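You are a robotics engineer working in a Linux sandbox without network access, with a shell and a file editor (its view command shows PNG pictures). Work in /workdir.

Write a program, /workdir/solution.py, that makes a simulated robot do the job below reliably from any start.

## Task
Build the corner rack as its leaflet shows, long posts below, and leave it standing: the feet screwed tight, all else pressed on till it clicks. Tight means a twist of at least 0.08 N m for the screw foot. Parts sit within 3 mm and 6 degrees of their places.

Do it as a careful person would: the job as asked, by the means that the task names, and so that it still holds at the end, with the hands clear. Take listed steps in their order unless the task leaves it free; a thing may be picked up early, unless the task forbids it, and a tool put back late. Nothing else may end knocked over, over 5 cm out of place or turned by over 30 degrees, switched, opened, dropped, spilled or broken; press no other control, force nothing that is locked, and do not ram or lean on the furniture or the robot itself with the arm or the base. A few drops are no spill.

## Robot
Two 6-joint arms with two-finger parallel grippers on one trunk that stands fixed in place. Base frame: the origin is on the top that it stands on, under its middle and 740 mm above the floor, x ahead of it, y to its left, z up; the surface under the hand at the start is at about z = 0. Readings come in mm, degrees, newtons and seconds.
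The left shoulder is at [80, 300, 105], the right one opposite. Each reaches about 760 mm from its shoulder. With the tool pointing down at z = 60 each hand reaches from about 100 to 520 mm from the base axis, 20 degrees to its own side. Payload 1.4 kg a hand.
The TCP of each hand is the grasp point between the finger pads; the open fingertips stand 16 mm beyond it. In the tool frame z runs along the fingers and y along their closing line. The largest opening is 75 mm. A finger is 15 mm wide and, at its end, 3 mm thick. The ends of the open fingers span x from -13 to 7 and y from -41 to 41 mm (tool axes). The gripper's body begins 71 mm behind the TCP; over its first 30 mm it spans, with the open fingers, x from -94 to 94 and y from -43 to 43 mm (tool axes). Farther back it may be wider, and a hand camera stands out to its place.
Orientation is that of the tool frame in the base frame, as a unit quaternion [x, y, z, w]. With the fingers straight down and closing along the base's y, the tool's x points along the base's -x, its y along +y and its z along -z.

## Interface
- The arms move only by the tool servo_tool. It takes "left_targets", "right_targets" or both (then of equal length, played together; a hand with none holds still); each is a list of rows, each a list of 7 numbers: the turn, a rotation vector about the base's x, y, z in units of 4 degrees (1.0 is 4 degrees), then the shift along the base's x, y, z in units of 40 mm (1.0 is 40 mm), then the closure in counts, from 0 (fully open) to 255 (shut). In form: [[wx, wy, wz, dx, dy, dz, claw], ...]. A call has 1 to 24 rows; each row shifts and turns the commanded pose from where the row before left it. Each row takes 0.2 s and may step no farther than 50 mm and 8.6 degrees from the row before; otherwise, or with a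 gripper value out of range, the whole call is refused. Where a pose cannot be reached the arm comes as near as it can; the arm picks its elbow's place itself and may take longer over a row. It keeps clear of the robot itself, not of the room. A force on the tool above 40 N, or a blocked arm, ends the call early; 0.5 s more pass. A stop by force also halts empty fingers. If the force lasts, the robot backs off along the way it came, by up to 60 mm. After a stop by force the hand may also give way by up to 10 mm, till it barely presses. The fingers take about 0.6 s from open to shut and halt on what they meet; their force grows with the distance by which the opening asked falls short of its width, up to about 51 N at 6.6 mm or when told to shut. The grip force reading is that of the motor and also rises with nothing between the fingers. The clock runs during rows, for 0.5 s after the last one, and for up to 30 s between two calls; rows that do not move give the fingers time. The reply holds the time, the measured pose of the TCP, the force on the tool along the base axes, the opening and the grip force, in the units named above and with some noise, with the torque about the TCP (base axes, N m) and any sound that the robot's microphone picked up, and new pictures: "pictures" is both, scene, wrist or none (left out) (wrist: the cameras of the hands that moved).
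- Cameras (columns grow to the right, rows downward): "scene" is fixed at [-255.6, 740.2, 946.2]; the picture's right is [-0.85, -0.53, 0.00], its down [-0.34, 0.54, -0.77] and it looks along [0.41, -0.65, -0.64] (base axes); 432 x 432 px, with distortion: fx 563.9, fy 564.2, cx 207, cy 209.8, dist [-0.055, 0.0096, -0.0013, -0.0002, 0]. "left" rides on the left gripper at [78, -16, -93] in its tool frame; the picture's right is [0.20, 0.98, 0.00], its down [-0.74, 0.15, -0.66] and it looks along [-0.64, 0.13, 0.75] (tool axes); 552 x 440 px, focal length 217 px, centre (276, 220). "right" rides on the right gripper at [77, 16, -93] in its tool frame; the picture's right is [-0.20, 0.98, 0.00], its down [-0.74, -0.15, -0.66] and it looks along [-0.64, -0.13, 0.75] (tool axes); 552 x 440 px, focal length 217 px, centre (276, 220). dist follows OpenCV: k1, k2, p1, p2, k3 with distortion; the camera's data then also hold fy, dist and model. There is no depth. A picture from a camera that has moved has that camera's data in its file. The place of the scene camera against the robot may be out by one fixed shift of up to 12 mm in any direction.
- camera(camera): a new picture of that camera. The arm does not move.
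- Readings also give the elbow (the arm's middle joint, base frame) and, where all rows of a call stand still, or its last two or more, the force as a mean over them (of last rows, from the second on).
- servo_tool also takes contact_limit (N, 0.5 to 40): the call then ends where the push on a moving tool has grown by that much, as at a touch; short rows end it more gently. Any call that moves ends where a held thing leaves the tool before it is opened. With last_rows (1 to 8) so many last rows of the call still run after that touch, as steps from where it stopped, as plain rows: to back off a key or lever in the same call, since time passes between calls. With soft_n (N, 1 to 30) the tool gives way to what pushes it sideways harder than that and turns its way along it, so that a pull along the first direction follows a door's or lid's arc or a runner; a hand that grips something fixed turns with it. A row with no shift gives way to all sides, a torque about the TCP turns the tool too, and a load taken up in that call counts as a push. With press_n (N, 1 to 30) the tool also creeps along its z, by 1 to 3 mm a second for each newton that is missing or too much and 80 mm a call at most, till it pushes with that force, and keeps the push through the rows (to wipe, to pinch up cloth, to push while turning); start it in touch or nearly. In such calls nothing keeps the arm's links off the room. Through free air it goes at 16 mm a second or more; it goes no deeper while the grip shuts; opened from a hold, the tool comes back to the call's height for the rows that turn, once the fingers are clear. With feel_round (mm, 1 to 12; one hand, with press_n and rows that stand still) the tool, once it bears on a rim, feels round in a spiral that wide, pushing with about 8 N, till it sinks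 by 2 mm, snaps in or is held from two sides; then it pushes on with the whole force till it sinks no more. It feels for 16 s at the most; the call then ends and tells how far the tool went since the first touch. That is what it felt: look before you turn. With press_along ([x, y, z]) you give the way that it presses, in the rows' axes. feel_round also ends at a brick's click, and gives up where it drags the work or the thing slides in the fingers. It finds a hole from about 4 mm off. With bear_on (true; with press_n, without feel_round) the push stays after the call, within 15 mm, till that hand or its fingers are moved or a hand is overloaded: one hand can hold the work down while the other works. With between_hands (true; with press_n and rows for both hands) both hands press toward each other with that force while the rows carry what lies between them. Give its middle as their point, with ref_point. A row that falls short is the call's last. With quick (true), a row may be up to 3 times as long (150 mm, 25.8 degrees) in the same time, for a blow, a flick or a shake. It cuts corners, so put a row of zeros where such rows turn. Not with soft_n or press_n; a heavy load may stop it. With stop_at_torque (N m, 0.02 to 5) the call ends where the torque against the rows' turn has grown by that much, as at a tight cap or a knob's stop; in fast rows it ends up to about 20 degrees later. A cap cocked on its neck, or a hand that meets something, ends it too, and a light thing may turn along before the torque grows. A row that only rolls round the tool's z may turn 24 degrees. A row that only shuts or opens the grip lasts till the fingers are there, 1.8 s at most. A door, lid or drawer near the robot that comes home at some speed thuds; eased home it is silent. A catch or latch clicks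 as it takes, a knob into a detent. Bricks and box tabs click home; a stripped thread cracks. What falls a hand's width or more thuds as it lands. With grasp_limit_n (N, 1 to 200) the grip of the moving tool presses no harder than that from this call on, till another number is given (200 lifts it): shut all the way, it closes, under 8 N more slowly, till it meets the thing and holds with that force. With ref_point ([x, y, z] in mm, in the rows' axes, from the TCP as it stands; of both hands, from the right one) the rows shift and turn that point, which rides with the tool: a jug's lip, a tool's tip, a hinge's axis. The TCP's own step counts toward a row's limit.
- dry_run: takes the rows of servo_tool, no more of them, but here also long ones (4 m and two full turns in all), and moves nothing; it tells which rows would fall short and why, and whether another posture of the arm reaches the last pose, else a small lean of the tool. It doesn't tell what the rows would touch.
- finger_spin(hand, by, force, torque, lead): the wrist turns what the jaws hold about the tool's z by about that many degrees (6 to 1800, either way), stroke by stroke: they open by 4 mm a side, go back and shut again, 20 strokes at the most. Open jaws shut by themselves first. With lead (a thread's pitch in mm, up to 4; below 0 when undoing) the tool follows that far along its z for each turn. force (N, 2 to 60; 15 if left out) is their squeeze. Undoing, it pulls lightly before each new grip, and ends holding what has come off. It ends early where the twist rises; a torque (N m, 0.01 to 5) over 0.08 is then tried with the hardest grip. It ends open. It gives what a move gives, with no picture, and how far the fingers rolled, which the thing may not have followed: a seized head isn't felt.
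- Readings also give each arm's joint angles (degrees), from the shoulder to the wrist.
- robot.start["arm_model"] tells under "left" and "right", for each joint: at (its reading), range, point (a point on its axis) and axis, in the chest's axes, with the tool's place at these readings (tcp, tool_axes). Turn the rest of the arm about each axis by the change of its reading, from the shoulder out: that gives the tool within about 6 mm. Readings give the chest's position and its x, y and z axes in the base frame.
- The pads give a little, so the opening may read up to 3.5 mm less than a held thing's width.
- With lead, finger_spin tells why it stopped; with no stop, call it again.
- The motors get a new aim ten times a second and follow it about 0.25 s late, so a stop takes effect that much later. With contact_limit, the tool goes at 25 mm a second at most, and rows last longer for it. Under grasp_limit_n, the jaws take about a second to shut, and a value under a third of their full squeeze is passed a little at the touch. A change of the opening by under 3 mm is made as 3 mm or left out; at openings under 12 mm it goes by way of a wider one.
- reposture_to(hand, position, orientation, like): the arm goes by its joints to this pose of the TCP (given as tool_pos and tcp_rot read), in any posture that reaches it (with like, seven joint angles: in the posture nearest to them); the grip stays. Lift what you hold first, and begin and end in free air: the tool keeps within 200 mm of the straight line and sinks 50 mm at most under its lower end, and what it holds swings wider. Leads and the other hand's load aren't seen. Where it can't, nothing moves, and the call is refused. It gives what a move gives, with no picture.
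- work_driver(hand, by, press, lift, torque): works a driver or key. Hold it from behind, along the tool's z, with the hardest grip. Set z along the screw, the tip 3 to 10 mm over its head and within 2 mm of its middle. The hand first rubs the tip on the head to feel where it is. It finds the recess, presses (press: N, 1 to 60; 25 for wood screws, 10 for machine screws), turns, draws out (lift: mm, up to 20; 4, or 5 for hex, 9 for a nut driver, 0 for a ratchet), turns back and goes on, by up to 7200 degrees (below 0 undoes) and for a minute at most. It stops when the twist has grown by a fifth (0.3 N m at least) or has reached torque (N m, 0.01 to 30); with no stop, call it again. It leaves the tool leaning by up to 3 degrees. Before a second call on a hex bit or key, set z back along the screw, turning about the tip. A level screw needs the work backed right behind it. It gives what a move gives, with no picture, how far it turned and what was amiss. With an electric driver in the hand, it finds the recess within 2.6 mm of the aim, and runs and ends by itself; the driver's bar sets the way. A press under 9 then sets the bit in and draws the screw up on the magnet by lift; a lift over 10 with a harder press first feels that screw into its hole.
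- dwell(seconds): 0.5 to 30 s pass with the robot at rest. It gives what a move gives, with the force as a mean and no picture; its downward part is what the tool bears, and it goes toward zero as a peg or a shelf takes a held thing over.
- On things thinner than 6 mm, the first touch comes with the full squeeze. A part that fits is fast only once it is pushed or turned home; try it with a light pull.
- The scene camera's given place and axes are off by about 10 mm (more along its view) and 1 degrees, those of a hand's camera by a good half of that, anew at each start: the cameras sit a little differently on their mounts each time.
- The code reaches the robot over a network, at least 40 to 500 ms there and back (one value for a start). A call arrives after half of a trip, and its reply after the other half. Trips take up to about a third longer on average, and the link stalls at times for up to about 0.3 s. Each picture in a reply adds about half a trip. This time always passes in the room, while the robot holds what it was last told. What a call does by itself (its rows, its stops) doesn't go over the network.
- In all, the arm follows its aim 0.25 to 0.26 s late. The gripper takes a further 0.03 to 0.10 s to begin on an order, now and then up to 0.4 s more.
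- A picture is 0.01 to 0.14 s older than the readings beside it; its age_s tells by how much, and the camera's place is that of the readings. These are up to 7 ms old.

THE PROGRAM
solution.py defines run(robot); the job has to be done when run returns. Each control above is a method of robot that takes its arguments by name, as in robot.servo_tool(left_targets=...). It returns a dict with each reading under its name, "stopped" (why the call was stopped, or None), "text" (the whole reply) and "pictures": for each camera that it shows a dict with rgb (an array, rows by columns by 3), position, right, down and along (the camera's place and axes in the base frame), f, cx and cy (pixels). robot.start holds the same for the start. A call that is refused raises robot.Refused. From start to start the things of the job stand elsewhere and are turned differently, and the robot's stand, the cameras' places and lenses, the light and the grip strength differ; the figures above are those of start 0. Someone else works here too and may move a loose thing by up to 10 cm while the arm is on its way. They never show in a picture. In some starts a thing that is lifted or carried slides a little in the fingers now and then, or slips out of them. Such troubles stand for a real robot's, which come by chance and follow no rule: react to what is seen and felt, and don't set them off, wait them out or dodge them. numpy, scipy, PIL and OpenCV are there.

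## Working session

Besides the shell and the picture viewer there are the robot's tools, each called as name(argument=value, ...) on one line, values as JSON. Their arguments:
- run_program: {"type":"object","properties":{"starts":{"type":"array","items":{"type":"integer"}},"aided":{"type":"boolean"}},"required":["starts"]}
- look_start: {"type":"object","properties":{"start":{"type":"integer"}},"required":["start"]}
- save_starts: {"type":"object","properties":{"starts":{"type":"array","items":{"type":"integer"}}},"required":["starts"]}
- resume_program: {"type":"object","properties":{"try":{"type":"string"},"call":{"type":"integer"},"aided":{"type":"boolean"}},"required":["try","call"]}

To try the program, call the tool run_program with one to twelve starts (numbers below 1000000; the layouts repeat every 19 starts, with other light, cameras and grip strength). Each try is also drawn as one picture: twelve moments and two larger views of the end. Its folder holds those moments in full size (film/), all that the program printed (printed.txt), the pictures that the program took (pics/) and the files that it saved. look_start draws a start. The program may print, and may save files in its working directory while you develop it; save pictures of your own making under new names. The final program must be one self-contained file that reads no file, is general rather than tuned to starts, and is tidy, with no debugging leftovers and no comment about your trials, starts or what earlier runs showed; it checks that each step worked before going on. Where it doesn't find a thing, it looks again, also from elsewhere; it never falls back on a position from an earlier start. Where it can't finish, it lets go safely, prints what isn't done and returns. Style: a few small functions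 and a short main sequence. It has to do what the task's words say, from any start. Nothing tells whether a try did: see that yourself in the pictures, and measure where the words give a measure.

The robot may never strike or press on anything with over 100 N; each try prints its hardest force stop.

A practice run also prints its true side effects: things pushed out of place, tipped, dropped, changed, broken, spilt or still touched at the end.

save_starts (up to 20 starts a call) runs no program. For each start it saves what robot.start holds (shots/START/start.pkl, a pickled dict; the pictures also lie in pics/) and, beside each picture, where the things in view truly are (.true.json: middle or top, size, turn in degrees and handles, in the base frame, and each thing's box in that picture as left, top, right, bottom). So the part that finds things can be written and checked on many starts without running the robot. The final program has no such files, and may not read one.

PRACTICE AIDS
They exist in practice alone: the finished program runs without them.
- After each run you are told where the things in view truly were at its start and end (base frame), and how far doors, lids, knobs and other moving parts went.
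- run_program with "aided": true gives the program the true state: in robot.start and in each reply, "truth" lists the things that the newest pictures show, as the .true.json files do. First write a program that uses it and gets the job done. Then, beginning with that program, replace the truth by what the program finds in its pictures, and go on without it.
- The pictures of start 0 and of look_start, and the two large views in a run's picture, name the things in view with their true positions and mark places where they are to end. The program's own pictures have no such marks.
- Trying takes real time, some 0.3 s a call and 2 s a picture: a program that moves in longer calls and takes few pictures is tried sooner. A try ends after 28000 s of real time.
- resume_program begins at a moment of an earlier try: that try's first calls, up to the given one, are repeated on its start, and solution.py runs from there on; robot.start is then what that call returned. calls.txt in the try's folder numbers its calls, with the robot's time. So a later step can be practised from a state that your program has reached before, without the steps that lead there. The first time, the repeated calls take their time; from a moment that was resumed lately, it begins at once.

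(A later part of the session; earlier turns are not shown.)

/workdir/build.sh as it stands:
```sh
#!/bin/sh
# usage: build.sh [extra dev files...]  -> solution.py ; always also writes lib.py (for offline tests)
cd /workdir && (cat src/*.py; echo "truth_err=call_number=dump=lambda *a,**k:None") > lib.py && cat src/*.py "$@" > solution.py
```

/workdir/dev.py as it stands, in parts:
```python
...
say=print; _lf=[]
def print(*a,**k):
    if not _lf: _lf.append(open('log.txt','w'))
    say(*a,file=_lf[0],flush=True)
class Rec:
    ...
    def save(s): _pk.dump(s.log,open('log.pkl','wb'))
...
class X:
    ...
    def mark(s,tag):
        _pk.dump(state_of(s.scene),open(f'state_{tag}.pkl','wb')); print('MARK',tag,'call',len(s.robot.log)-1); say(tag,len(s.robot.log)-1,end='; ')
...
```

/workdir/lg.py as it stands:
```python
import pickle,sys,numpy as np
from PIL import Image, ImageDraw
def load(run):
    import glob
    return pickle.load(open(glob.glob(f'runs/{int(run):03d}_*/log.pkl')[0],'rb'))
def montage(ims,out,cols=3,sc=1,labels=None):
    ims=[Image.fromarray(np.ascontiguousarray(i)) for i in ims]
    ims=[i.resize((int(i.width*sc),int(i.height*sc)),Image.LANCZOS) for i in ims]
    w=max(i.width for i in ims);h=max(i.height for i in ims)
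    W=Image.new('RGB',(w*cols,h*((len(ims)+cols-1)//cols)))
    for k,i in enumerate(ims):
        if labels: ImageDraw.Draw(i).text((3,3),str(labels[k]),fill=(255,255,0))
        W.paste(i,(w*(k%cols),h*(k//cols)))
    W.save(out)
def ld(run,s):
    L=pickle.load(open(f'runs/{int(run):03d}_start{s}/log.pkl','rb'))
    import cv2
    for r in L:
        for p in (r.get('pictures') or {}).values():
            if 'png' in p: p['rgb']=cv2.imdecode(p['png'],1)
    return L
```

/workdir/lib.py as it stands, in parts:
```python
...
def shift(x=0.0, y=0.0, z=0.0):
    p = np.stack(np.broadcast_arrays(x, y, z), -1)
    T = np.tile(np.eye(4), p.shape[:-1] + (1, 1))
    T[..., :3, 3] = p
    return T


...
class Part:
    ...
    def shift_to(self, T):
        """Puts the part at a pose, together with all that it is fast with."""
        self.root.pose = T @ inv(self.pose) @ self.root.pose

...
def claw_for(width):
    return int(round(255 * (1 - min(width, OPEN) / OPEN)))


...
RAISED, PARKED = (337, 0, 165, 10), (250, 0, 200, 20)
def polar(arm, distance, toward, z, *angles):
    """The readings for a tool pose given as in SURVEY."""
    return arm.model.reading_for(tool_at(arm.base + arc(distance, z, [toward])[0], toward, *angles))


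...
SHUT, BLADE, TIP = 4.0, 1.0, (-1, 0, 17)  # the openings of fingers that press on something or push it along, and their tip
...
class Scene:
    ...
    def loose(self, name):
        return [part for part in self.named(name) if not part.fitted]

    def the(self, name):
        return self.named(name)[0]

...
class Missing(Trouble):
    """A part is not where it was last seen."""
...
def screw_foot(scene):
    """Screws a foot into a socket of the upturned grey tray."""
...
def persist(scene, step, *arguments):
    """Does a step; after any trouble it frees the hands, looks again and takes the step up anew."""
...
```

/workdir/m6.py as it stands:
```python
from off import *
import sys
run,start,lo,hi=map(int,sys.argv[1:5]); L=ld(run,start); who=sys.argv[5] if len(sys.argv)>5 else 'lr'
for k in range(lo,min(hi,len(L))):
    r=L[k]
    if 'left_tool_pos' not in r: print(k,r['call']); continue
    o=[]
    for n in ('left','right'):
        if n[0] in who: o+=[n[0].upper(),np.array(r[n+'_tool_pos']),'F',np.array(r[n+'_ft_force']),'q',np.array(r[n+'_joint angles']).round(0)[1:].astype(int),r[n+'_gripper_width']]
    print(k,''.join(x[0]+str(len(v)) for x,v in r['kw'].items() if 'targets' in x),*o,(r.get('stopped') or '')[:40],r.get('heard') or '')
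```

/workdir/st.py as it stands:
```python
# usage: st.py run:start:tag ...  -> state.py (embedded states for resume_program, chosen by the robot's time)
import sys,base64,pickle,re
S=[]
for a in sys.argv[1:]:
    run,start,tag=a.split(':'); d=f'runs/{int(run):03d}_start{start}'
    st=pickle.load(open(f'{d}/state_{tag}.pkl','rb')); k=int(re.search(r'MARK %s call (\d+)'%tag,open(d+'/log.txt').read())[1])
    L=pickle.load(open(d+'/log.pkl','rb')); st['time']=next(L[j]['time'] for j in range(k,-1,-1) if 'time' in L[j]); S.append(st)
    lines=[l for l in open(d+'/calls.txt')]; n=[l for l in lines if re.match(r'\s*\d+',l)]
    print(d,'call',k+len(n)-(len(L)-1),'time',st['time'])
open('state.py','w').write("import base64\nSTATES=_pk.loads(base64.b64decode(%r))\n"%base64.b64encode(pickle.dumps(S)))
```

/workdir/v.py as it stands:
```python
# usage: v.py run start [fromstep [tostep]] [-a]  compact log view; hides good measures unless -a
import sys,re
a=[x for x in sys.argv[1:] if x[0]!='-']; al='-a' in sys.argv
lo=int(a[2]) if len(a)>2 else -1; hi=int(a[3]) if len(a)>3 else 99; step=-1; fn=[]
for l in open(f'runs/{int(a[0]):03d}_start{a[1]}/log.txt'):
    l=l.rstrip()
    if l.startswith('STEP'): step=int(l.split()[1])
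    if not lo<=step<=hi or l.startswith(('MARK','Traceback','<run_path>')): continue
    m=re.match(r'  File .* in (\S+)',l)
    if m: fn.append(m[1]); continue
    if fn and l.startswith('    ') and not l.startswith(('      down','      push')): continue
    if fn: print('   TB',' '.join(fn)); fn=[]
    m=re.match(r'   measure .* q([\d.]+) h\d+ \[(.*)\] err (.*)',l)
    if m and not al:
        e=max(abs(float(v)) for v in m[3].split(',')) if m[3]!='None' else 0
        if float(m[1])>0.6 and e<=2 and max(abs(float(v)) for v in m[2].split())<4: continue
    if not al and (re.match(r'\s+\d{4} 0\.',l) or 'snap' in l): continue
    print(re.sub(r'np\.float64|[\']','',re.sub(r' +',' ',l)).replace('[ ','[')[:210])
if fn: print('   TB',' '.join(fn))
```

resume_program(try="053_start119", call=990, aided=true)

```text
start 119: the program ran to its end; ended at 2118 s after 32 calls; force stops 1, the hardest at 40 N; side effects: none; picture: runs/054_start119/film.png
truly, at the start (base frame, mm): grey corner tray middle [389.0, -182.0, 15.0], turned 107.0 degrees; screw foot middle [270.0, -354.0, 23.0], turned -90.0 degrees; screw foot middle [270.0, -410.0, 23.0], turned -90.0 degrees; screw foot middle [270.0, -466.0, 23.0], turned -90.0 degrees; long post middle [438.0, -354.0, 59.0], turned -90.0 degrees; long post middle [438.0, -410.0, 59.0], turned -90.0 degrees; long post middle [438.0, -466.0, 59.0], turned -90.0 degrees; pink corner tray middle [220.0, 80.0, 15.0], turned -117.0 degrees; short post middle [382.0, -354.0, 43.0], turned -90.0 degrees; short post middle [382.0, -410.0, 43.0], turned -90.0 degrees; short post middle [382.0, -466.0, 43.0], turned -90.0 degrees; white corner tray middle [462.0, 100.0, 15.0], turned -87.0 degrees; post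 finial middle [245.0, -151.0, 11.0], turned 58.0 degrees; post finial middle [209.0, -403.0, 11.0], turned -89.0 degrees; post finial middle [241.0, -509.0, 11.0], turned -5.0 degrees; guard rail middle [489.0, -410.0, 30.0], turned -90.0 degrees
truly, at the end (base frame, mm): grey corner tray middle [426.0, -136.0, 31.0], turned -101.0 degrees; screw foot middle [416.0, -42.0, 14.0], turned 62.0 degrees; screw foot middle [382.0, -220.0, 14.0], turned -114.0 degrees; long post middle [382.0, -220.0, 86.0], turned -102.0 degrees; long post middle [416.0, -42.0, 86.0], turned -41.0 degrees; pink corner tray middle [426.0, -136.0, 141.0], turned -101.0 degrees; short post middle [488.0, -148.0, 181.0], turned -41.0 degrees; short post middle [382.0, -220.0, 180.0], turned -71.0 degrees; short post middle [416.0, -42.0, 180.0], turned -41.0 degrees; white corner tray middle [426.0, -136.0, 220.0], turned -101.0 degrees; post finial middle [488.0, -148.0, 239.0], turned -125.0 degrees; post finial middle [382.0, -220.0, 239.0], turned -111.0 degrees; post finial middle [416.0, -42.0, 239.0], turned 169.0 degrees; guard rail middle [371.0, -126.0, 246.0], turned -101.0 degrees; drawer knob middle [380.0, 270.0, 20.0], turned -90.0 degrees; little drawer middle [270.0, 264.0, 19.0], turned -180.0 degrees
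15 32; DONE
calls 33 real 36 MB 126
```

resume_program(try="053_start120", call=1040, aided=true)

```text
start 120: the program ran to its end; ended at 2724 s after 134 calls; force stops 0; side effects: none; picture: runs/055_start120/film.png
truly, at the start (base frame, mm): grey corner tray middle [326.0, -82.0, 15.0], turned 94.0 degrees; screw foot middle [270.0, -254.0, 23.0], turned -90.0 degrees; screw foot middle [270.0, -310.0, 23.0], turned -90.0 degrees; screw foot middle [270.0, -366.0, 23.0], turned -90.0 degrees; long post middle [438.0, -254.0, 59.0], turned -90.0 degrees; long post middle [438.0, -310.0, 59.0], turned -90.0 degrees; long post middle [438.0, -366.0, 59.0], turned -90.0 degrees; pink corner tray middle [240.0, 169.0, 15.0], turned 28.0 degrees; short post middle [382.0, -254.0, 43.0], turned -90.0 degrees; short post middle [382.0, -310.0, 43.0], turned -90.0 degrees; short post middle [382.0, -366.0, 43.0], turned -90.0 degrees; white corner tray middle [469.0, 160.0, 15.0], turned -90.0 degrees; post finial middle [512.0, -94.0, 11.0], turned -174.0 degrees; post finial middle [173.0, -232.0, 11.0], turned -23.0 degrees; post finial middle [387.0, -420.0, 11.0], turned 179.0 degrees; guard rail middle [511.0, -377.0, 4.0], turned 41.0 degrees
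truly, at the end (base frame, mm): grey corner tray middle [274.0, -65.0, 31.0], turned 175.0 degrees; screw foot middle [366.0, -45.0, 14.0], turned -40.0 degrees; screw foot middle [186.0, -30.0, 14.0], turned 12.0 degrees; long post middle [186.0, -30.0, 86.0], turned 25.0 degrees; long post middle [366.0, -45.0, 86.0], turned -50.0 degrees; pink corner tray middle [274.0, -65.0, 141.0], turned 175.0 degrees; short post middle [186.0, -30.0, 180.0], turned 10.0 degrees; short post middle [366.0, -45.0, 180.0], turned -21.0 degrees; white corner tray middle [274.0, -65.0, 220.0], turned 175.0 degrees; post finial middle [366.0, -45.0, 239.0], turned -58.0 degrees; post finial middle [268.0, -127.0, 239.0], turned -135.0 degrees; post finial middle [186.0, -29.0, 239.0], turned 112.0 degrees; guard rail middle [278.0, -9.0, 246.0], turned 175.0 degrees; post block middle [375.0, -310.0, 11.0], turned -90.0 degrees; little drawer middle [270.0, 364.0, 19.0], turned -180.0 degrees; knob block middle [430.0, 370.0, 9.0], turned -90.0 degrees
15 134; DONE
calls 135 real 278 MB 169
```

```bash
cd /workdir; python3 v.py 54 119 | cut -c1-200; python3 v.py 55 120 | cut -c1-200; python3 - <<'E'
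from off import *
L=ld(54,119)
for k,r in enumerate(L):
    if r.get('stopped'): print(k,r['stopped'])
E
```

```text
STEP 15 guard rail call 0 t 2051.2
== guard rail right [483.7 -410.4 28.7] 2.6 tilt 47
 measure guard rail q0.79 h203 [-2.7 -1.3 -4.9 2.5 -0.7 -0.2] err -1,-1,1
 gripped guard rail at 5.5 of 6.4 [-0.2 0. 0.5 -0.6 0. -0.5]
 together guard rail [(0, r, 0.79, 202, 1,0,0), (1, r, 0.75, 501, 0,-0,0)]
 [-0.1 0.3 -0. -0. 0. 0.1 -0.2 0. -0.1 0.3 1.5 1.3 0. 0. 0. 0. 0. 0. ] 0.3
 down 2.0 [-1.2 -1.4 -0. 3.2 -2.9 10.2] [0.5, 2.5, 4.4]
 nudge [-0.8 -0.2 0.8 -0.2 0.7 5.4] [-1.3, -0.6, 6.7]
 push 18 False [-0.3 1. 0.4 -3.3 0.6 -3.1] [0.3, 0.6, -0.2] 13.3
 push 23 False [-0. 0.5 -0.4 -0.8 -1.5 -2.2] [-0.9, -1.5, -1.5] 17.5
 push 31 True [0.7 0.6 -0.3 -2.5 0.4 -3.8] [1.3, 1.5, 1.7] 23.2
STEP 15 guard rail call 0 t 2349.2
 relocate guard rail right [510.6 -378.1 3.6] [156.3 66.9 3.7] [16.6]
 gripped guard rail at 5.7 of 6.4 [-0.1 -0. -0. -0.3 -0.3 1.2]
 down -7.0 [0. 0.2 0.1 0.1 -1.1 -0.1] [-0.3, 0.0, 5.7]
 measure guard rail q0.63 h157 [-2. 2.4 4. 0. -3.9 -0.2] err -1,-0,0
 relocate guard rail left [156.3 63. 3.6] [195.6 92.8 3.8] [12.9 11.8 18.6 12.3 18.2]
 gripped guard rail at 8.5 of 6.4 [0.1 -0.1 0.1 0.1 0.5 1. ]
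 down -7.0 [-1. -0.5 -0.3 0.2 -2.2 -0.8] [-1.7, 1.2, 4.5]
 relocate guard rail left [194.5 91.1 3.6] [245.8 127.3 3.8] [11.2 11.4 11.9 12.1 12. 13.8 15.6 14.3 18.3 17. ]
 gripped guard rail at 5.6 of 6.4 [-0.2 -0.1 0. 0.6 -1.3 0.5]
 down -7.0 [-0.3 -0.1 0.3 1.3 -0.3 -0.6] [0.2, 0.8, 7.4]
the guard rail cannot be taken in a way that suits its place; trying again
 seek: lost [] 6
== guard rail right [246.5 128.1 3.6] 9.4 tilt 61
 gripped guard rail at 5.6 of 6.4 [-0.1 0. 0.2 -0. 0.2 -0.5]
 measure guard rail q0.90 h240 [-1. -1.7 0.2 1.4 -1.6 1.8] err -0,2,3
 together guard rail [(0, r, 0.62, 163, -2,1,0), (0, l, 0.68, 141, 1,-1,-4), (1, r, 0.93, 428, -2,2,-0), (1, l, 0.7, 555, 0,3,-2)]
 [0.5 -0.2 -0.5 0.1 -0.1 1.6 0.1 0.2 -0.4 -1. 3.8 0.8 -0.1 -0. -0.2 1.9 0.9 -2.3] 7.7
 down -7.0 [0.8 -0.4 0.3 0.5 0.9 -1. ] [3.2, 0.8, 3.8]
 push 18 True [-0.2 0.7 -0.2 1.2 0.3 -1.6] [0.2, 1.6, 0.2] 15.2
```

```bash
cd /workdir && cat x1.py; python3 v.py 53 122 2 | cut -c1-150 | head -14; python3 m6.py 53 122 440 450 | cut -c1-170; sed -n 440,452p runs/053_start122/calls.txt | cut -c1-100
```

```text
def experiment(robot):
    x=X(robot); sc=x.scene; tray=sc.the('grey tray'); R=x.R
    for a in sc.arms: a.aim=a.reading
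    R.claw=255; x.L.claw=claw_for(x.L.opening)
    tray.carrier,tray.offset,tray.origin=R,np.array([[-0.21914095196970348, 0.9159647154927921, 0.33613372806372627, 2.7313609495131175], [-0.9716782101014589, -0.23610077790890918, 0.00989336569783363, 0.3557567325531181], [0.08842340857395016, -0.3244457776624847, 0.941762304497875, 17.385639038081106], [0.0, 0.0, 0.0, 1.0]]),np.array([[0.8284938313795694, -0.5599915476897976, -0.0027272480608797793, 266.41225300360037], [-0.5599875160300127, -0.828498283959714, 0.002139010599126766, -39.32935379185615], [-0.0034573481943012407, -0.000244932219422304, -0.9999939933577948, 30.378842496718928], [0.0, 0.0, 0.0, 1.0]])
    tray.grip=Grips(inv(tray.offset),0,27.2,41.2)
    min(sc.named('finial'),key=lambda p:norm(p.middle-[233,-83,10])).lost=True
    first=[1]
    def step(sc):
        if first: first.pop(); raise Missing(tray)
        stand_up(sc)
    persist(sc,step); x.mark(3)
    say('DONE')
STEP 2 foot call 362 t 760.0
 relocate grey tray right [332.3 -80.1 15. ] [322.5 -74.3 15. ] [5.1 6.3 6.6 6.6 5.5 5.1 6.3 6.6 5.2 5.5]
 gripped grey tray at 26.4 of 27.2 [0.1 -0. 0. 0.2 0.4 0.3]
 down -7.0 [0.3 -0.2 0.3 0.9 1. 0.3] [1.1, 1.2, 5.8]
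 push out foot [276.3 -208.1 14. ] -5 False [-30.9 16.4 0. ] [22.2 -6.2 -3.8] [0.3 -0.3 -0.9] 11
 measure foot q0.51 h41 [1.1 -0.7 0.1 0.6 -0.4 0.1] err 1,1,0
 pushed [-0.2 -0.2 -0.3 3.8 -1.2 -1.1] [0.5, -0.6, 0.5]
 pushed [-0.3 0.3 -0.2 -0.9 -0.7 -3.7] [1.8, 0.3, -0.5]
 pushed [-0.2 0.4 -0.2 -1.7 -1.1 -1. ] [0.7, -0.1, -0.7]
 pushed [0.1 -0.1 0.4 0.9 0.2 1.2] [0.8, 0.1, 0.2]
 pushed [0.3 -0.2 -0. 0.3 1.4 0.3] [1.1, 0.0, 0.2]
 pushed [0.2 0. 0. -0.4 0.1 -0.4] [3.1, 0.8, 0.2]
 pushed [0.1 0.1 -0. 0.5 0.1 0.3] [0.6, 0.4, 0.2]
 pushed [-0.1 -0.1 -0. -0.9 0.2 -0.2] [0.9, 0.1, -0.2]
440 r3 L [311.9 300.8 208.1] F [ 0.2  0.3 -0.7] q [-16   0 100  69  87  -2] 4.6 R [ 254.3 -222.    19.5] F [1.3 0.  0.3] q [  5   0 126  56  89 -37] 0.0  
441 r3 L [311.9 300.9 208.1] F [-0.1  0.4  0. ] q [-16   0 100  69  87  -2] 4.6 R [ 250.2 -219.3   20.1] F [1.2 0.5 0.9] q [  4   0 126  55  89 -36] 0.0  
442 r3 L [311.9 300.9 208.1] F [ 0.8 -0.1 -0.2] q [-16   0 100  69  87  -2] 4.6 R [ 247.2 -216.9   20.2] F [2.4 0.8 0. ] q [  4   0 126  55  89 -35] 0.0  
443 r3 L [311.9 300.8 208.1] F [0.4 0.7 0.4] q [-16   0 100  69  87  -2] 4.6 R [ 244.  -214.4   20.9] F [4.9 2.6 0.5] q [  3   0 127  55  89 -34] 0.0  
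444 r3 L [311.9 300.9 208.1] F [ 0.1 -0.2  0.6] q [-16   0 100  69  87  -2] 4.6 R [ 239.4 -213.2   21.2] F [ 0.9 -0.3 -0.8] q [  2   0 128  55  89 -33] 0.0  
445 r3 L [311.9 300.9 208.1] F [0.9 0.8 0.2] q [-16   0 100  69  87  -2] 4.6 R [ 236.6 -212.4   21.3] F [ 1.4 -0.3 -0.5] q [  2   0 128  55  89 -32] 0.0  
446 r3 L [311.9 300.9 208.1] F [-0.1 -0.3  0.4] q [-16   0 100  69  87  -2] 4.6 R [ 232.1 -211.4   21.1] F [ 1.8  0.1 -0.8] q [  1   0 129  55  89 -32] 0.0  
447 r6 L [311.9 300.9 208.1] F [ 0.8 -0.5 -0.1] q [-16   0 100  69  87  -2] 4.6 R [ 231.8 -212.    54.5] F [ 0.4 -0.2 -1. ] q [ -1   0 123  64  89 -32] 0.0  
448 r11 L [311.9 300.9 208.1] F [ 0.3  0.1 -1. ] q [-16   0 100  69  87  -2] 4.6 R [ 311.3 -297.8  191.6] F [ 0.4  0.7 -1.7] q [-8  0 96 76 89  1] 0.0  
449 r6 L [311.9 300.9 208.1] F [ 0.3 -0.5  0.4] q [-16   0 100  69  87  -2] 4.6 R [ 250.3 -219.5  127.3] F [ 2.3 -0.7  1.5] q [-10   0 113  72  83  10] 0.0  
440 947.0 s servo_tool
441 948.2 s servo_tool
442 949.3 s servo_tool
443 950.6 s servo_tool
444 951.8 s servo_tool
445 952.9 s servo_tool
446 954.1 s servo_tool
447 955.9 s servo_tool
448 958.7 s servo_tool
449 960.6 s servo_tool
450 960.6 s camera
451 964.3 s servo_tool
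452 964.4 s camera
```

```bash
cd /workdir && cat > x2.py <<'E'
def experiment(robot):
    x=X(robot); sc=x.scene; tray=sc.the('grey tray'); R=x.R
    R.aim=polar(R,*PARKED); R.claw=claw_for(BLADE)
    tray.shift_to(shift(-10,6)@tray.pose)
    foot=sc.loose('foot')[0]; foot.carrier=None; foot.offset=shift(240,-180,0); foot.lost=True
    first=[1]
    def step(sc):
        if first: first.pop(); raise Missing(foot)
        screw_foot(sc)
    persist(sc,step); x.mark(2)
    say('DONE')
E
python3 st.py 53:122:1 && ./build.sh dev.py state.py x2.py
```

```text
runs/053_start122 call 362 time 760.0
```

resume_program(try="053_start122", call=448, aided=true)

```text
start 122: the program ran to its end; ended at 1453 s after 211 calls; force stops 0; side effects: none; picture: runs/056_start122/film.png
truly, at the start (base frame, mm): grey corner tray middle [401.0, -74.0, 15.0], turned 81.0 degrees; screw foot middle [237.0, -255.0, 23.0], turned -85.0 degrees; screw foot middle [241.0, -311.0, 23.0], turned -85.0 degrees; screw foot middle [246.0, -367.0, 23.0], turned -85.0 degrees; long post middle [404.0, -241.0, 59.0], turned -85.0 degrees; long post middle [409.0, -297.0, 59.0], turned -85.0 degrees; long post middle [413.0, -353.0, 59.0], turned -85.0 degrees; pink corner tray middle [261.0, 174.0, 15.0], turned -110.0 degrees; short post middle [348.0, -246.0, 43.0], turned -85.0 degrees; short post middle [353.0, -302.0, 43.0], turned -85.0 degrees; short post middle [358.0, -357.0, 43.0], turned -85.0 degrees; white corner tray middle [469.0, 160.0, 15.0], turned -90.0 degrees; post finial middle [555.0, -378.0, 11.0], turned 162.0 degrees; post finial middle [233.0, -83.0, 11.0], turned -84.0 degrees; post finial middle [402.0, -399.0, 11.0], turned 37.0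 degrees; guard rail middle [460.0, -293.0, 30.0], turned -85.0 degrees
truly, at the end (base frame, mm): grey corner tray middle [322.0, -75.0, 15.0], turned -124.0 degrees; screw foot middle [295.0, -165.0, 32.0], turned -71.0 degrees; screw foot middle [395.0, -15.0, 32.0], turned 105.0 degrees; screw foot middle [270.0, -40.0, 32.0], turned -167.0 degrees; long post middle [404.0, -241.0, 59.0], turned -85.0 degrees; long post middle [409.0, -297.0, 59.0], turned -85.0 degrees; long post middle [413.0, -353.0, 59.0], turned -85.0 degrees; pink corner tray middle [261.0, 174.0, 15.0], turned -110.0 degrees; short post middle [348.0, -246.0, 43.0], turned -85.0 degrees; short post middle [353.0, -302.0, 43.0], turned -85.0 degrees; short post middle [358.0, -357.0, 43.0], turned -85.0 degrees; white corner tray middle [469.0, 160.0, 15.0], turned -90.0 degrees; post finial middle [555.0, -378.0, 11.0], turned 162.0 degrees; post finial middle [233.0, -83.0, 11.0], turned -84.0 degrees; post finial middle [402.0, -399.0, 11.0], turned 37.0 degrees; guard rail middle [460.0, -293.0, 30.0], turned -85.0 degrees
2 211; DONE
calls 212 real 308 MB 424
```

```bash
cd /workdir; grep -v "^   #" runs/056_start122/log.txt | cut -c1-170 | head -90
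```

```text
the foot is not where it was; trying again
   stock white tray q0.54 h745 [-0.1 -0.5  0.6  0.7 -0.4  0.4]
   seek: lost [] 9
   relocate foot left [ 219.2 -192.8   14. ] [316.6  65.3  16.6] [ 8.8 10.2 10.3  9.2  8. ]
   measure foot q0.62 h49 [ 0.3 -1.  -0.2  1.3 -2.8 -0.1] err 2,-3,-0
   gripped foot at 11.8 of 14.0 [ 0.4  0.2  0.2 -0.1  1.7 -2.5]
      down -7.0 [-0.4 -0.9  0.2  1.6 -0.3 -1.7] [-0.5, -0.3, 3.2]
   measure foot q0.45 h37 [ 0.5 -0.8 -0.4 -1.8 -0.8  0. ] err -0,-2,3
   relocate foot left [314.8  64.5  16.5] [264.8  40.6  13.1] [10.5  7.4  5.7  6.   5.6]
   measure foot q0.52 h41 [ 0.4 -0.9 -1.2  4.   3.7 -0.1] err 4,1,2
   gripped foot at 26.0 of 27.2 [ 0.  -0.   0.1  0.1 -0.9  0.7]
      down -4.0 [-0.4 -0.5 -0.4  1.4 -1.2  2.8] [-0.5, 0.1, 2.1]
   measure foot q0.68 h52 [-1.2 -0.7 16.8  5.4 -7.1  0.2] err 2,-1,0
   relocate foot right [270.2  33.5  12.8] [133.  -83.5  14. ] [7.  6.8 5.4 5.5 5.2 5.  7.3 4.8 5.3 5.4]
   measure foot q0.92 h56 [-0.6  0.4 -3.6 -0.1  1.  -0.1] err 2,1,-0
   gripped foot at 26.5 of 27.2 [-0.  -0.1  0.3 -0.6  0.5  1.4]
      down -7.0 [ 1.9  0.3 -0.   0.3  4.1  0.7] [0.3, -0.6, 4.6]
   measure foot q0.94 h58 [ 0.4  1.6 -1.1  0.7  1.8  0. ] err -0,1,0
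   measure foot q0.06 h4 [ 1.2  2.  -4.9 12.4 -6.2  0.1] err 12,-5,0
the foot is not where it was; trying again
   seek: lost [] 9
   measure foot q0.61 h41 [-0.3 -0.4  0.3 -1.9 -1.3 -0.1] err -3,-0,-0
   gripped foot at 26.4 of 27.2 [ 0.2 -0.2 -0.   0.8  0.8 -0. ]
   measure grey tray q0.91 h334 [ 0.   0.  -0.4  0.2 -1.7  0.1] err 1,-2,0
   measure grey tray q0.76 h234 [-0.  -0.1  0.3  0.4  1.3  0.2] err 2,-0,0
      down 2.0 [-0.2 -0.2 -0.2  1.1 -1.4 10.4] [0.2, 0.4, 7.4]
   measure grey tray q0.90 h217 [-0.  -0.1  0.3 -0.6  0.4  0. ] err 1,0,0
   measure grey tray q0.96 h232 [-0.  -0.   0.1 -0.6 -0.2 -0.1] err 0,0,0
   measure grey tray q0.93 h226 [ 0.  -0.1 -0.1 -0.4 -0.3  0.1] err -0,1,0
      stroke 2190 6 0.29 0.5 [-2.2 -0.6 -1.8]
   measure grey tray q0.97 h238 [-0.1  0.  -0.4  0.1 -0.4 -0.1] err 1,0,0
      stroke 2205 1 0.26 0.6 [-1.6  1.1 -1.4]
MARK 2 call 211
```

```bash
cd /workdir && cat final.sh; ./final.sh && cp final.py solution.py && cp final.py final_v1.py && wc solution.py && head -30 solution.py && grep -n "DEV\|truth\|open(\|pickle" solution.py
```

```text
#!/bin/sh
cd /workdir && cat src/*.py | grep -v '# DEV$' > final.py && python3 - <<'P'
import ast,re,collections
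s=open('final.py').read(); t=ast.parse(s)
used=collections.Counter(n.id for n in ast.walk(t) if isinstance(n,ast.Name) and isinstance(n.ctx,ast.Load))
attrs=collections.Counter(n.attr for n in ast.walk(t) if isinstance(n,ast.Attribute) and isinstance(n.ctx,ast.Load))
for n in t.body:
    names=[n.name] if isinstance(n,(ast.FunctionDef,ast.ClassDef)) else [x.id for x in ast.walk(n) if isinstance(x,ast.Name) and isinstance(x.ctx,ast.Store)] if isinstance(n,ast.Assign) else [a.asname or a.name for a in n.names] if isinstance(n,(ast.Import,ast.ImportFrom)) else []
    for x in names:
        if not used[x] and x!='run': print('unused',x)
    if isinstance(n,ast.ClassDef):
        for m in n.body:
            if isinstance(m,ast.FunctionDef) and not m.name.startswith('__') and not attrs[m.name]: print('unused method',n.name,m.name)
for f in ast.walk(t):
    if isinstance(f,ast.FunctionDef):
        st={x.id for x in ast.walk(f) if isinstance(x,ast.Name) and isinstance(x.ctx,ast.Store)}|{a.arg for a in f.args.args}; ld={x.id for x in ast.walk(f) if isinstance(x,ast.Name) and isinstance(x.ctx,ast.Load)}
        if st-ld-{'_','self','cls'}: print('unused local',f.name,st-ld-{'_','self','cls'})
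for x in {n.attr for n in ast.walk(t) if isinstance(n,ast.Attribute) and isinstance(n.ctx,ast.Store)}:
    if not attrs[x]: print('unused attr',x)
import builtins
stored={n.id for n in ast.walk(t) if isinstance(n,ast.Name) and isinstance(n.ctx,ast.Store)}|{n.name for n in ast.walk(t) if isinstance(n,(ast.FunctionDef,ast.ClassDef,ast.ExceptHandler))}|{n.arg for n in ast.walk(t) if isinstance(n,ast.arg)}|{a.asname or a.name for n in ast.walk(t) if isinstance(n,(ast.Import,ast.ImportFrom)) for a in n.names}
print('undefined',[x for x in used if x not in stored and not hasattr(builtins,x)])
print(len(s.splitlines()),'lines, longest',max(map(len,s.splitlines())), [l for l in s.splitlines() if re.search(r'print\(|DEV|truth|open\(',l)])
P
undefined []
2293 lines, longest 147 ['        """Degrees left to the nearest joint limit, by the readings and in truth."""', '            print(f"{trouble}; trying again")', '        print("The rack stands: the feet are tight and all else has clicked home.")', '        print(f"Stopping, as {trouble}. Not done: {\', \'.join(step[0] for step in to_do)}.")']
  2293  14670 114484 solution.py
"""Builds the corner rack: feet, long posts, pink tray, short posts, white tray, finials, guard rail.

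Lengths are in mm and poses are 4 x 4 matrices in the base frame. The arms are first calibrated on the
trays' hole patterns; every part is then measured in the hand cameras before it is gripped or set in.
"""
import collections
import contextlib
import functools
import itertools
import re

import cv2
import numpy as np
from scipy.linalg import block_diag
from scipy.ndimage import gaussian_filter, map_coordinates, minimum_filter
from scipy.optimize import least_squares
from scipy.spatial import ConvexHull, cKDTree
from scipy.spatial.transform import Rotation

UP = np.array([0.0, 0.0, 1.0])


class Trouble(Exception):
    """A step that could not be done."""


# ---------------------------------------------------------------- poses

def turn(axis, degrees):
    """Turn about axis 0, 1 or 2; an array of angles gives an array of poses."""
788:        """Degrees left to the nearest joint limit, by the readings and in truth."""
```

run_program(starts=[200,201,202,203,204,205,206])

```text
start 200: the program ran to its end; ended at 1886 s after 936 calls; force stops 0; side effects: none; picture: runs/057_start200/film.png
truly, at the start (base frame, mm): grey corner tray middle [349.0, -62.0, 15.0], turned 90.0 degrees; screw foot middle [248.0, -257.0, 23.0], turned -91.0 degrees; screw foot middle [247.0, -313.0, 23.0], turned -91.0 degrees; screw foot middle [246.0, -369.0, 23.0], turned -91.0 degrees; long post middle [421.0, -260.0, 59.0], turned -89.0 degrees; long post middle [415.0, -315.0, 59.0], turned -91.0 degrees; long post middle [414.0, -371.0, 59.0], turned -91.0 degrees; pink corner tray middle [260.0, 170.0, 15.0], turned -92.0 degrees; short post middle [360.0, -258.0, 43.0], turned -91.0 degrees; short post middle [359.0, -314.0, 43.0], turned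 -91.0 degrees; short post middle [358.0, -370.0, 43.0], turned -91.0 degrees; white corner tray middle [465.0, 159.0, 15.0], turned -89.0 degrees; post finial middle [226.0, -206.0, 11.0], turned -4.0 degrees; post finial middle [491.0, -125.0, 11.0], turned 89.0 degrees; post finial middle [362.0, -206.0, 11.0], turned 24.0 degrees; guard rail middle [466.0, -316.0, 30.0], turned -91.0 degrees
truly, at the end (base frame, mm): grey corner tray middle [362.0, -16.0, 31.0], turned -75.0 degrees; screw foot middle [312.0, 64.0, 14.0], turned 63.0 degrees; screw foot middle [359.0, -111.0, 14.0], turned -99.0 degrees; long post middle [359.0, -111.0, 86.0], turned -31.0 degrees; long post middle [312.0, 64.0, 86.0], turned -30.0 degrees; pink corner tray middle [362.0, -16.0, 141.0], turned -75.0 degrees; short post middle [359.0, -111.0, 180.0], turned -15.0 degrees; short post middle [312.0, 64.0, 180.0], turned -30.0 degrees; white corner tray middle [362.0, -16.0, 220.0], turned -75.0 degrees; post finial middle [423.0, 0.0, 239.0], turned 66.0 degrees; post finial middle [312.0, 64.0, 239.0], turned -157.0 degrees; post finial middle [359.0, -111.0, 239.0], turned -133.0 degrees; guard rail middle [308.0, -31.0, 246.0], turned -75.0 degrees; post block middle [352.0, -314.0, 11.0], turned -91.0 degrees; drawer knob middle [380.0, 370.0, 20.0], turned -90.0 degrees; little drawer middle [270.0, 364.0, 19.0], turned -180.0 degrees
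The rack stands: the feet are tight and all else has clicked home.

start 201: the program ran to its end; ended at 1956 s after 981 calls; force stops 0; side effects: none; picture: runs/057_start201/film.png
truly, at the start (base frame, mm): grey corner tray middle [378.0, -68.0, 15.0], turned 95.0 degrees; screw foot middle [284.0, -258.0, 23.0], turned -90.0 degrees; screw foot middle [284.0, -314.0, 23.0], turned -90.0 degrees; screw foot middle [284.0, -370.0, 23.0], turned -90.0 degrees; long post middle [452.0, -260.0, 59.0], turned -90.0 degrees; long post middle [452.0, -316.0, 59.0], turned -90.0 degrees; long post middle [452.0, -372.0, 59.0], turned -90.0 degrees; pink corner tray middle [166.0, 55.0, 15.0], turned 87.0 degrees; short post middle [396.0, -259.0, 43.0], turned -90.0 degrees; short post middle [396.0, -315.0, 43.0], turned -90.0 degrees; short post middle [396.0, -371.0, 43.0], turned -90.0 degrees; white corner tray middle [413.0, 172.0, 15.0], turned -85.0 degrees; post finial middle [210.0, -336.0, 11.0], turned -7.0 degrees; post finial middle [299.0, -204.0, 11.0], turned 16.0 degrees; post finial middle [210.0, -289.0, 11.0], turned -30.0 degrees; guard rail middle [204.0, -137.0, 4.0], turned 72.0 degrees
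truly, at the end (base frame, mm): grey corner tray middle [425.0, -115.0, 31.0], turned 151.0 degrees; screw foot middle [517.0, -136.0, 14.0], turned -63.0 degrees; screw foot middle [394.0, -170.0, 14.0], turned -69.0 degrees; screw foot middle [360.0, -47.0, 14.0], turned -22.0 degrees; long post middle [394.0, -170.0, 86.0], turned -44.0 degrees; long post middle [360.0, -47.0, 86.0], turned -44.0 degrees; long post middle [517.0, -136.0, 86.0], turned -104.0 degrees; pink corner tray middle [425.0, -115.0, 141.0], turned 151.0 degrees; short post middle [517.0, -136.0, 180.0], turned -90.0 degrees; short post middle [360.0, -47.0, 180.0], turned -29.0 degrees; short post middle [394.0, -170.0, 181.0], turned -44.0 degrees; white corner tray middle [425.0, -115.0, 220.0], turned 150.0 degrees; post finial middle [517.0, -136.0, 239.0], turned -128.0 degrees; post finial middle [394.0, -170.0, 239.0], turned -129.0 degrees; post finial middle [360.0, -47.0, 239.0], turned 48.0 degrees; guard rail middle [453.0, -66.0, 246.0], turned 150.0 degrees
The rack stands: the feet are tight and all else has clicked home.

start 202: the program ran to its end; ended at 2070 s after 1001 calls; force stops 0; side effects: none; picture: runs/057_start202/film.png
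truly, at the start (base frame, mm): grey corner tray middle [373.0, -61.0, 15.0], turned 90.0 degrees; screw foot middle [268.0, -243.0, 23.0], turned -85.0 degrees; screw foot middle [272.0, -299.0, 23.0], turned -85.0 degrees; screw foot middle [277.0, -354.0, 23.0], turned -85.0 degrees; long post middle [435.0, -229.0, 59.0], turned -85.0 degrees; long post middle [440.0, -284.0, 59.0], turned -85.0 degrees; long post middle [445.0, -340.0, 59.0], turned -85.0 degrees; pink corner tray middle [177.0, 118.0, 15.0], turned -72.0 degrees; short post middle [379.0, -233.0, 43.0], turned -85.0 degrees; short post middle [384.0, -289.0, 43.0], turned -85.0 degrees; short post middle [389.0, -345.0, 43.0], turned -85.0 degrees; white corner tray middle [469.0, 160.0, 15.0], turned -90.0 degrees; post finial middle [192.0, -171.0, 11.0], turned -29.0 degrees; post finial middle [380.0, -418.0, 11.0], turned -139.0 degrees; post finial middle [186.0, -73.0, 11.0], turned -64.0 degrees; guard rail middle [274.0, -110.0, 4.0], turned -90.0 degrees
truly, at the end (base frame, mm): grey corner tray middle [419.0, -100.0, 31.0], turned 179.0 degrees; screw foot middle [510.0, -74.0, 14.0], turned -30.0 degrees; screw foot middle [418.0, -163.0, 14.0], turned -81.0 degrees; screw foot middle [329.0, -71.0, 14.0], turned 32.0 degrees; long post middle [418.0, -163.0, 86.0], turned -91.0 degrees; long post middle [329.0, -71.0, 86.0], turned -14.0 degrees; long post middle [510.0, -74.0, 86.0], turned -61.0 degrees; pink corner tray middle [419.0, -100.0, 141.0], turned 179.0 degrees; short post middle [510.0, -74.0, 180.0], turned -106.0 degrees; short post middle [329.0, -71.0, 180.0], turned -46.0 degrees; short post middle [418.0, -163.0, 181.0], turned -46.0 degrees; white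 corner tray middle [419.0, -100.0, 220.0], turned 179.0 degrees; post finial middle [329.0, -71.0, 239.0], turned -102.0 degrees; post finial middle [510.0, -74.0, 239.0], turned -79.0 degrees; post finial middle [418.0, -163.0, 239.0], turned -112.0 degrees; guard rail middle [420.0, -44.0, 246.0], turned 179.0 degrees
The rack stands: the feet are tight and all else has clicked home.

start 203: the program ran to its end; ended at 2289 s after 1055 calls; force stops 0; side effects: none; picture: runs/057_start203/film.png
truly, at the start (base frame, mm): grey corner tray middle [397.0, -68.0, 15.0], turned 84.0 degrees; screw foot middle [248.0, -224.0, 23.0], turned -96.0 degrees; screw foot middle [242.0, -280.0, 23.0], turned -96.0 degrees; screw foot middle [237.0, -336.0, 23.0], turned -96.0 degrees; long post middle [415.0, -241.0, 59.0], turned -96.0 degrees; long post middle [409.0, -297.0, 59.0], turned -96.0 degrees; long post middle [404.0, -353.0, 59.0], turned -96.0 degrees; pink corner tray middle [173.0, 63.0, 15.0], turned -96.0 degrees; short post middle [359.0, -236.0, 43.0], turned -96.0 degrees; short post middle [354.0, -291.0, 43.0], turned -96.0 degrees; short post middle [348.0, -347.0, 43.0], turned -96.0 degrees; white corner tray middle [469.0, 160.0, 15.0], turned -90.0 degrees; post finial middle [409.0, -416.0, 11.0], turned 107.0 degrees; post finial middle [307.0, -414.0, 11.0], turned 86.0 degrees; post finial middle [190.0, -271.0, 11.0], turned 128.0 degrees; guard rail middle [460.0, -302.0, 30.0], turned -96.0 degrees
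truly, at the end (base frame, mm): grey corner tray middle [399.0, -62.0, 31.0], turned -107.0 degrees; screw foot middle [400.0, 33.0, 14.0], turned 27.0 degrees; screw foot middle [459.0, -81.0, 14.0], turned 14.0 degrees; screw foot middle [346.0, -140.0, 14.0], turned -55.0 degrees; long post middle [459.0, -81.0, 86.0], turned -93.0 degrees; long post middle [400.0, 33.0, 86.0], turned -48.0 degrees; long post middle [346.0, -140.0, 86.0], turned -32.0 degrees; pink corner tray middle [399.0, -62.0, 141.0], turned -107.0 degrees; short post middle [399.0, 33.0, 180.0], turned -152.0 degrees; short post middle [346.0, -140.0, 180.0], turned -62.0 degrees; short post middle [459.0, -80.0, 181.0], turned -32.0 degrees; white corner tray middle [399.0, -62.0, 220.0], turned -107.0 degrees; post finial middle [399.0, 33.0, 239.0], turned 101.0 degrees; post finial middle [346.0, -140.0, 239.0], turned -153.0 degrees; post finial middle [459.0, -80.0, 239.0], turned 145.0 degrees; guard rail middle [345.0, -46.0, 246.0], turned -107.0 degrees
The rack stands: the feet are tight and all else has clicked home.

start 204: the program ran to its end; ended at 3448 s after 1505 calls; force stops 1, the hardest at 40 N; side effects: none; picture: runs/057_start204/film.png
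truly, at the start (base frame, mm): grey corner tray middle [339.0, -160.0, 15.0], turned 88.0 degrees; screw foot middle [186.0, -360.0, 23.0], turned -91.0 degrees; screw foot middle [185.0, -416.0, 23.0], turned -91.0 degrees; screw foot middle [184.0, -472.0, 23.0], turned -91.0 degrees; long post middle [354.0, -363.0, 59.0], turned -91.0 degrees; long post middle [353.0, -419.0, 59.0], turned -91.0 degrees; long post middle [352.0, -475.0, 59.0], turned -91.0 degrees; pink corner tray middle [170.0, 66.0, 15.0], turned 175.0 degrees; short post middle [298.0, -362.0, 43.0], turned -91.0 degrees; short post middle [297.0, -418.0, 43.0], turned -91.0 degrees; short post middle [296.0, -474.0, 43.0], turned -91.0 degrees; white corner tray middle [437.0, 81.0, 15.0], turned -89.0 degrees; post finial middle [385.0, -302.0, 11.0], turned 103.0 degrees; post finial middle [285.0, -539.0, 11.0], turned 172.0 degrees; post finial middle [469.0, -184.0, 11.0], turned 156.0 degrees; guard rail middle [404.0, -420.0, 30.0], turned -91.0 degrees
truly, at the end (base frame, mm): grey corner tray middle [433.0, -138.0, 31.0], turned -91.0 degrees; screw foot middle [407.0, -47.0, 14.0], turned 31.0 degrees; screw foot middle [496.0, -139.0, 14.0], turned 67.0 degrees; screw foot middle [405.0, -228.0, 14.0], turned 126.0 degrees; long post middle [496.0, -139.0, 86.0], turned -89.0 degrees; long post middle [405.0, -228.0, 86.0], turned -106.0 degrees; long post middle [407.0, -47.0, 86.0], turned -16.0 degrees; pink corner tray middle [433.0, -138.0, 141.0], turned -91.0 degrees; short post middle [496.0, -139.0, 181.0], turned -32.0 degrees; short post middle [405.0, -228.0, 180.0], turned -46.0 degrees; short post middle [407.0, -47.0, 180.0], turned -1.0 degrees; white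 corner tray middle [433.0, -138.0, 220.0], turned -91.0 degrees; post finial middle [405.0, -228.0, 239.0], turned -126.0 degrees; post finial middle [407.0, -47.0, 239.0], turned 157.0 degrees; post finial middle [496.0, -139.0, 239.0], turned -132.0 degrees; guard rail middle [377.0, -138.0, 246.0], turned -91.0 degrees
stopped in row 3 (left hand): the force on the tool passed its limit at 40 N (the readings are from after the stop); the commanded pose is now the measured one; trying again
The rack stands: the feet are tight and all else has clicked home.

start 205: the program ran to its end; ended at 2371 s after 1065 calls; force stops 0; side effects: none; picture: runs/057_start205/film.png
truly, at the start (base frame, mm): grey corner tray middle [333.0, -187.0, 15.0], turned 119.0 degrees; screw foot middle [237.0, -381.0, 23.0], turned -86.0 degrees; screw foot middle [241.0, -437.0, 23.0], turned -86.0 degrees; screw foot middle [246.0, -493.0, 23.0], turned -86.0 degrees; long post middle [404.0, -368.0, 59.0], turned -86.0 degrees; long post middle [409.0, -424.0, 59.0], turned -86.0 degrees; long post middle [413.0, -480.0, 59.0], turned -86.0 degrees; pink corner tray middle [207.0, 65.0, 15.0], turned -177.0 degrees; short post middle [349.0, -373.0, 43.0], turned -86.0 degrees; short post middle [353.0, -428.0, 43.0], turned -86.0 degrees; short post middle [357.0, -484.0, 43.0], turned -86.0 degrees; white corner tray middle [469.0, 60.0, 15.0], turned -90.0 degrees; post finial middle [175.0, -112.0, 11.0], turned 76.0 degrees; post finial middle [171.0, -356.0, 11.0], turned 89.0 degrees; post finial middle [191.0, -536.0, 11.0], turned -130.0 degrees; guard rail middle [460.0, -420.0, 30.0], turned -86.0 degrees
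truly, at the end (base frame, mm): grey corner tray middle [381.0, -139.0, 31.0], turned -90.0 degrees; screw foot middle [354.0, -230.0, 14.0], turned -8.0 degrees; long post middle [354.0, -230.0, 86.0], turned -61.0 degrees; long post middle [353.0, -49.0, 86.0], turned 88.0 degrees; pink corner tray middle [381.0, -139.0, 141.0], turned -90.0 degrees; short post middle [444.0, -139.0, 181.0], turned -30.0 degrees; short post middle [354.0, -230.0, 180.0], turned -75.0 degrees; short post middle [353.0, -49.0, 180.0], turned 96.0 degrees; white corner tray middle [381.0, -139.0, 220.0], turned -90.0 degrees; post finial middle [354.0, -230.0, 239.0], turned 140.0 degrees; post finial middle [444.0, -139.0, 239.0], turned -65.0 degrees; post finial middle [353.0, -49.0, 239.0], turned -62.0 degrees; guard rail middle [325.0, -140.0, 246.0], turned -90.0 degrees; drawer knob middle [380.0, 270.0, 20.0], turned -90.0 degrees; little drawer middle [270.0, 264.0, 19.0], turned -180.0 degrees; little drawer middle [270.0, 386.0, 19.0], turned -180.0 degrees
the right arm finds no free way; trying again
stopped in row 20 (right hand): the held thing left the tool; the commanded pose is now the measured one; trying again
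The rack stands: the feet are tight and all else has clicked home.

start 206: the program ran to its end; ended at 2290 s after 1023 calls; force stops 0; side effects: none; picture: runs/057_start206/film.png
truly, at the start (base frame, mm): grey corner tray middle [385.0, -87.0, 15.0], turned 89.0 degrees; screw foot middle [273.0, -244.0, 23.0], turned -90.0 degrees; screw foot middle [273.0, -300.0, 23.0], turned -90.0 degrees; screw foot middle [272.0, -356.0, 23.0], turned -90.0 degrees; long post middle [441.0, -246.0, 59.0], turned -90.0 degrees; long post middle [441.0, -302.0, 59.0], turned -90.0 degrees; long post middle [440.0, -358.0, 59.0], turned -90.0 degrees; pink corner tray middle [216.0, 171.0, 15.0], turned -90.0 degrees; short post middle [385.0, -245.0, 43.0], turned -90.0 degrees; short post middle [385.0, -301.0, 43.0], turned -90.0 degrees; short post middle [384.0, -357.0, 43.0], turned -90.0 degrees; white corner tray middle [469.0, 160.0, 15.0], turned -90.0 degrees; post finial middle [259.0, -53.0, 11.0], turned -61.0 degrees; post finial middle [211.0, -295.0, 11.0], turned -121.0 degrees; post finial middle [561.0, -337.0, 11.0], turned 67.0 degrees; guard rail middle [422.0, -392.0, 16.0], turned 6.0 degrees
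truly, at the end (base frame, mm): grey corner tray middle [365.0, -118.0, 31.0], turned 136.0 degrees; screw foot middle [449.0, -161.0, 14.0], turned -83.0 degrees; screw foot middle [321.0, -163.0, 14.0], turned -128.0 degrees; screw foot middle [318.0, -36.0, 14.0], turned -45.0 degrees; long post middle [449.0, -161.0, 86.0], turned -104.0 degrees; long post middle [318.0, -36.0, 86.0], turned -59.0 degrees; long post middle [321.0, -163.0, 86.0], turned -104.0 degrees; pink corner tray middle [365.0, -118.0, 141.0], turned 136.0 degrees; short post middle [449.0, -161.0, 180.0], turned -44.0 degrees; short post middle [318.0, -35.0, 180.0], turned -88.0 degrees; short post middle [321.0, -163.0, 181.0], turned -58.0 degrees; white corner tray middle [365.0, -118.0, 220.0], turned 136.0 degrees; post finial middle [321.0, -164.0, 239.0], turned -110.0 degrees; post finial middle [318.0, -36.0, 239.0], turned 94.0 degrees; post finial middle [449.0, -161.0, 239.0], turned -128.0 degrees; guard rail middle [403.0, -77.0, 246.0], turned 136.0 degrees
the pink tray is not where it was; trying again
the guard rail is not where it was; trying again
The rack stands: the feet are tight and all else has clicked home.
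```

```bash
cd /workdir && ls runs/057_start200 runs/057_start200/film | head -30; python3 -c "
from PIL import Image
print(Image.open('runs/057_start200/film.png').size)"
```

```text
runs/057_start200:
calls.txt
film
film.png
pics
printed.txt
solution.py

runs/057_start200/film:
00_0s.png
01_48s.png
02_113s.png
03_182s.png
04_288s.png
05_421s.png
06_646s.png
07_890s.png
08_1097s.png
09_1357s.png
10_1587s.png
11_1886s.png
(1280, 1000)
```

View /workdir/runs/057_start205/film.png

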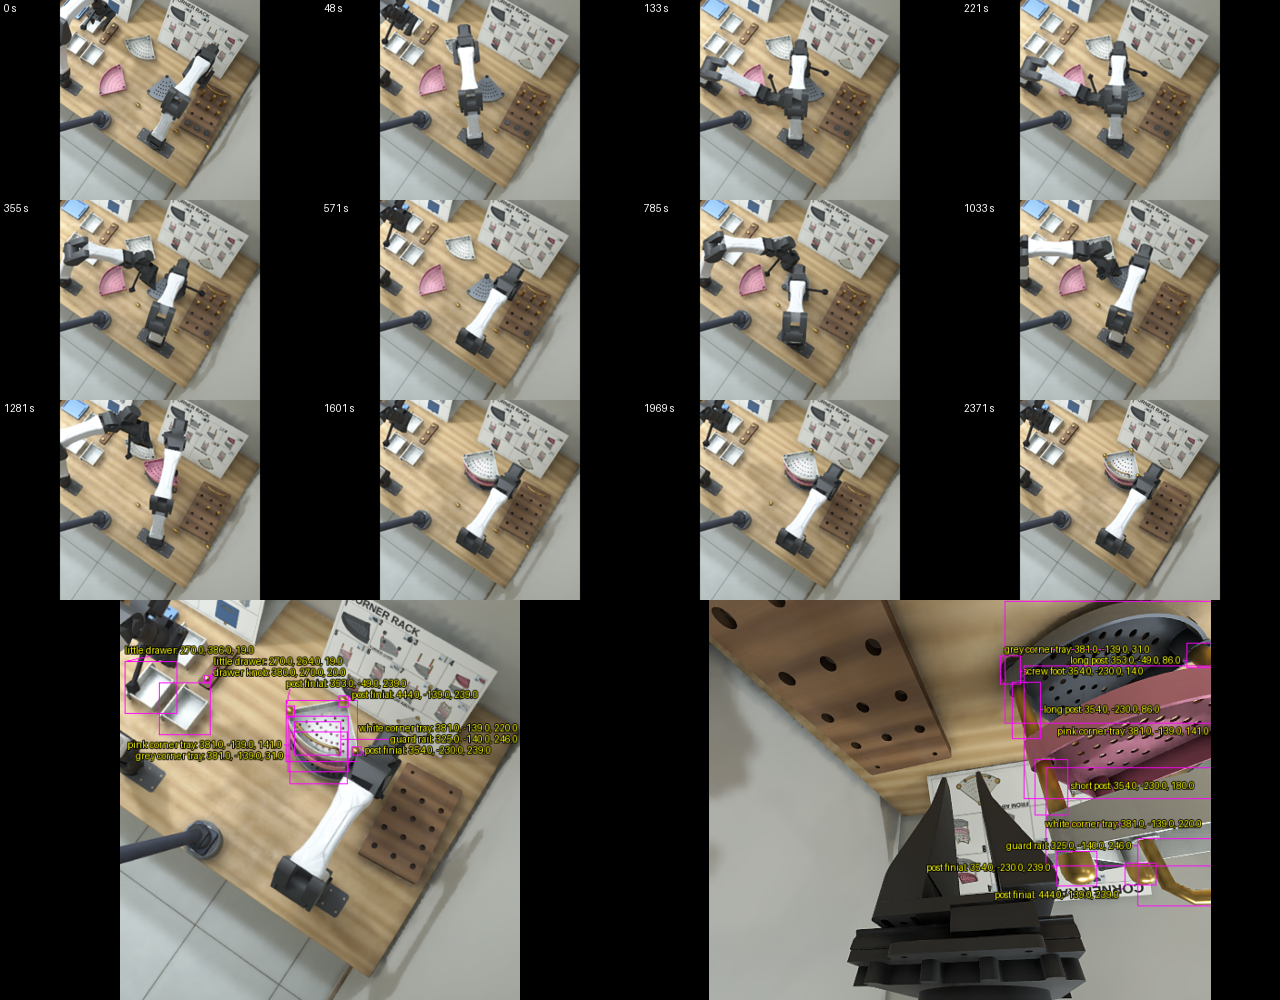

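```bash
cd /workdir && cat > ends.py <<'E'
import sys,glob
from PIL import Image,ImageDraw
ds=[d for a in sys.argv[1:] for d in sorted(glob.glob('runs/%s*'%a))]
W=Image.new('RGB',(4*400,400*((len(ds)+3)//4)))
for i,d in enumerate(ds):
    im=Image.open(sorted(glob.glob(d+'/film/*'))[-1]).convert('RGB'); w,h=im.size
    im=im.crop((int(w*.15),int(h*.05),int(w*.95),int(h*.85))).resize((400,400),Image.LANCZOS); ImageDraw.Draw(im).text((5,385),d[5:],fill=(255,0,0)); W.paste(im,(i%4*400,i//4*400))
W.save('o.png')
E
python3 ends.py 057; cat runs/057_start204/printed.txt | cut -c1-100; grep -n "stop" runs/057_start204/calls.txt | head
```

```text
stopped in row 3 (left hand): the force on the tool passed its limit at 40 N (the readings are from 
The rack stands: the feet are tight and all else has clicked home.
```

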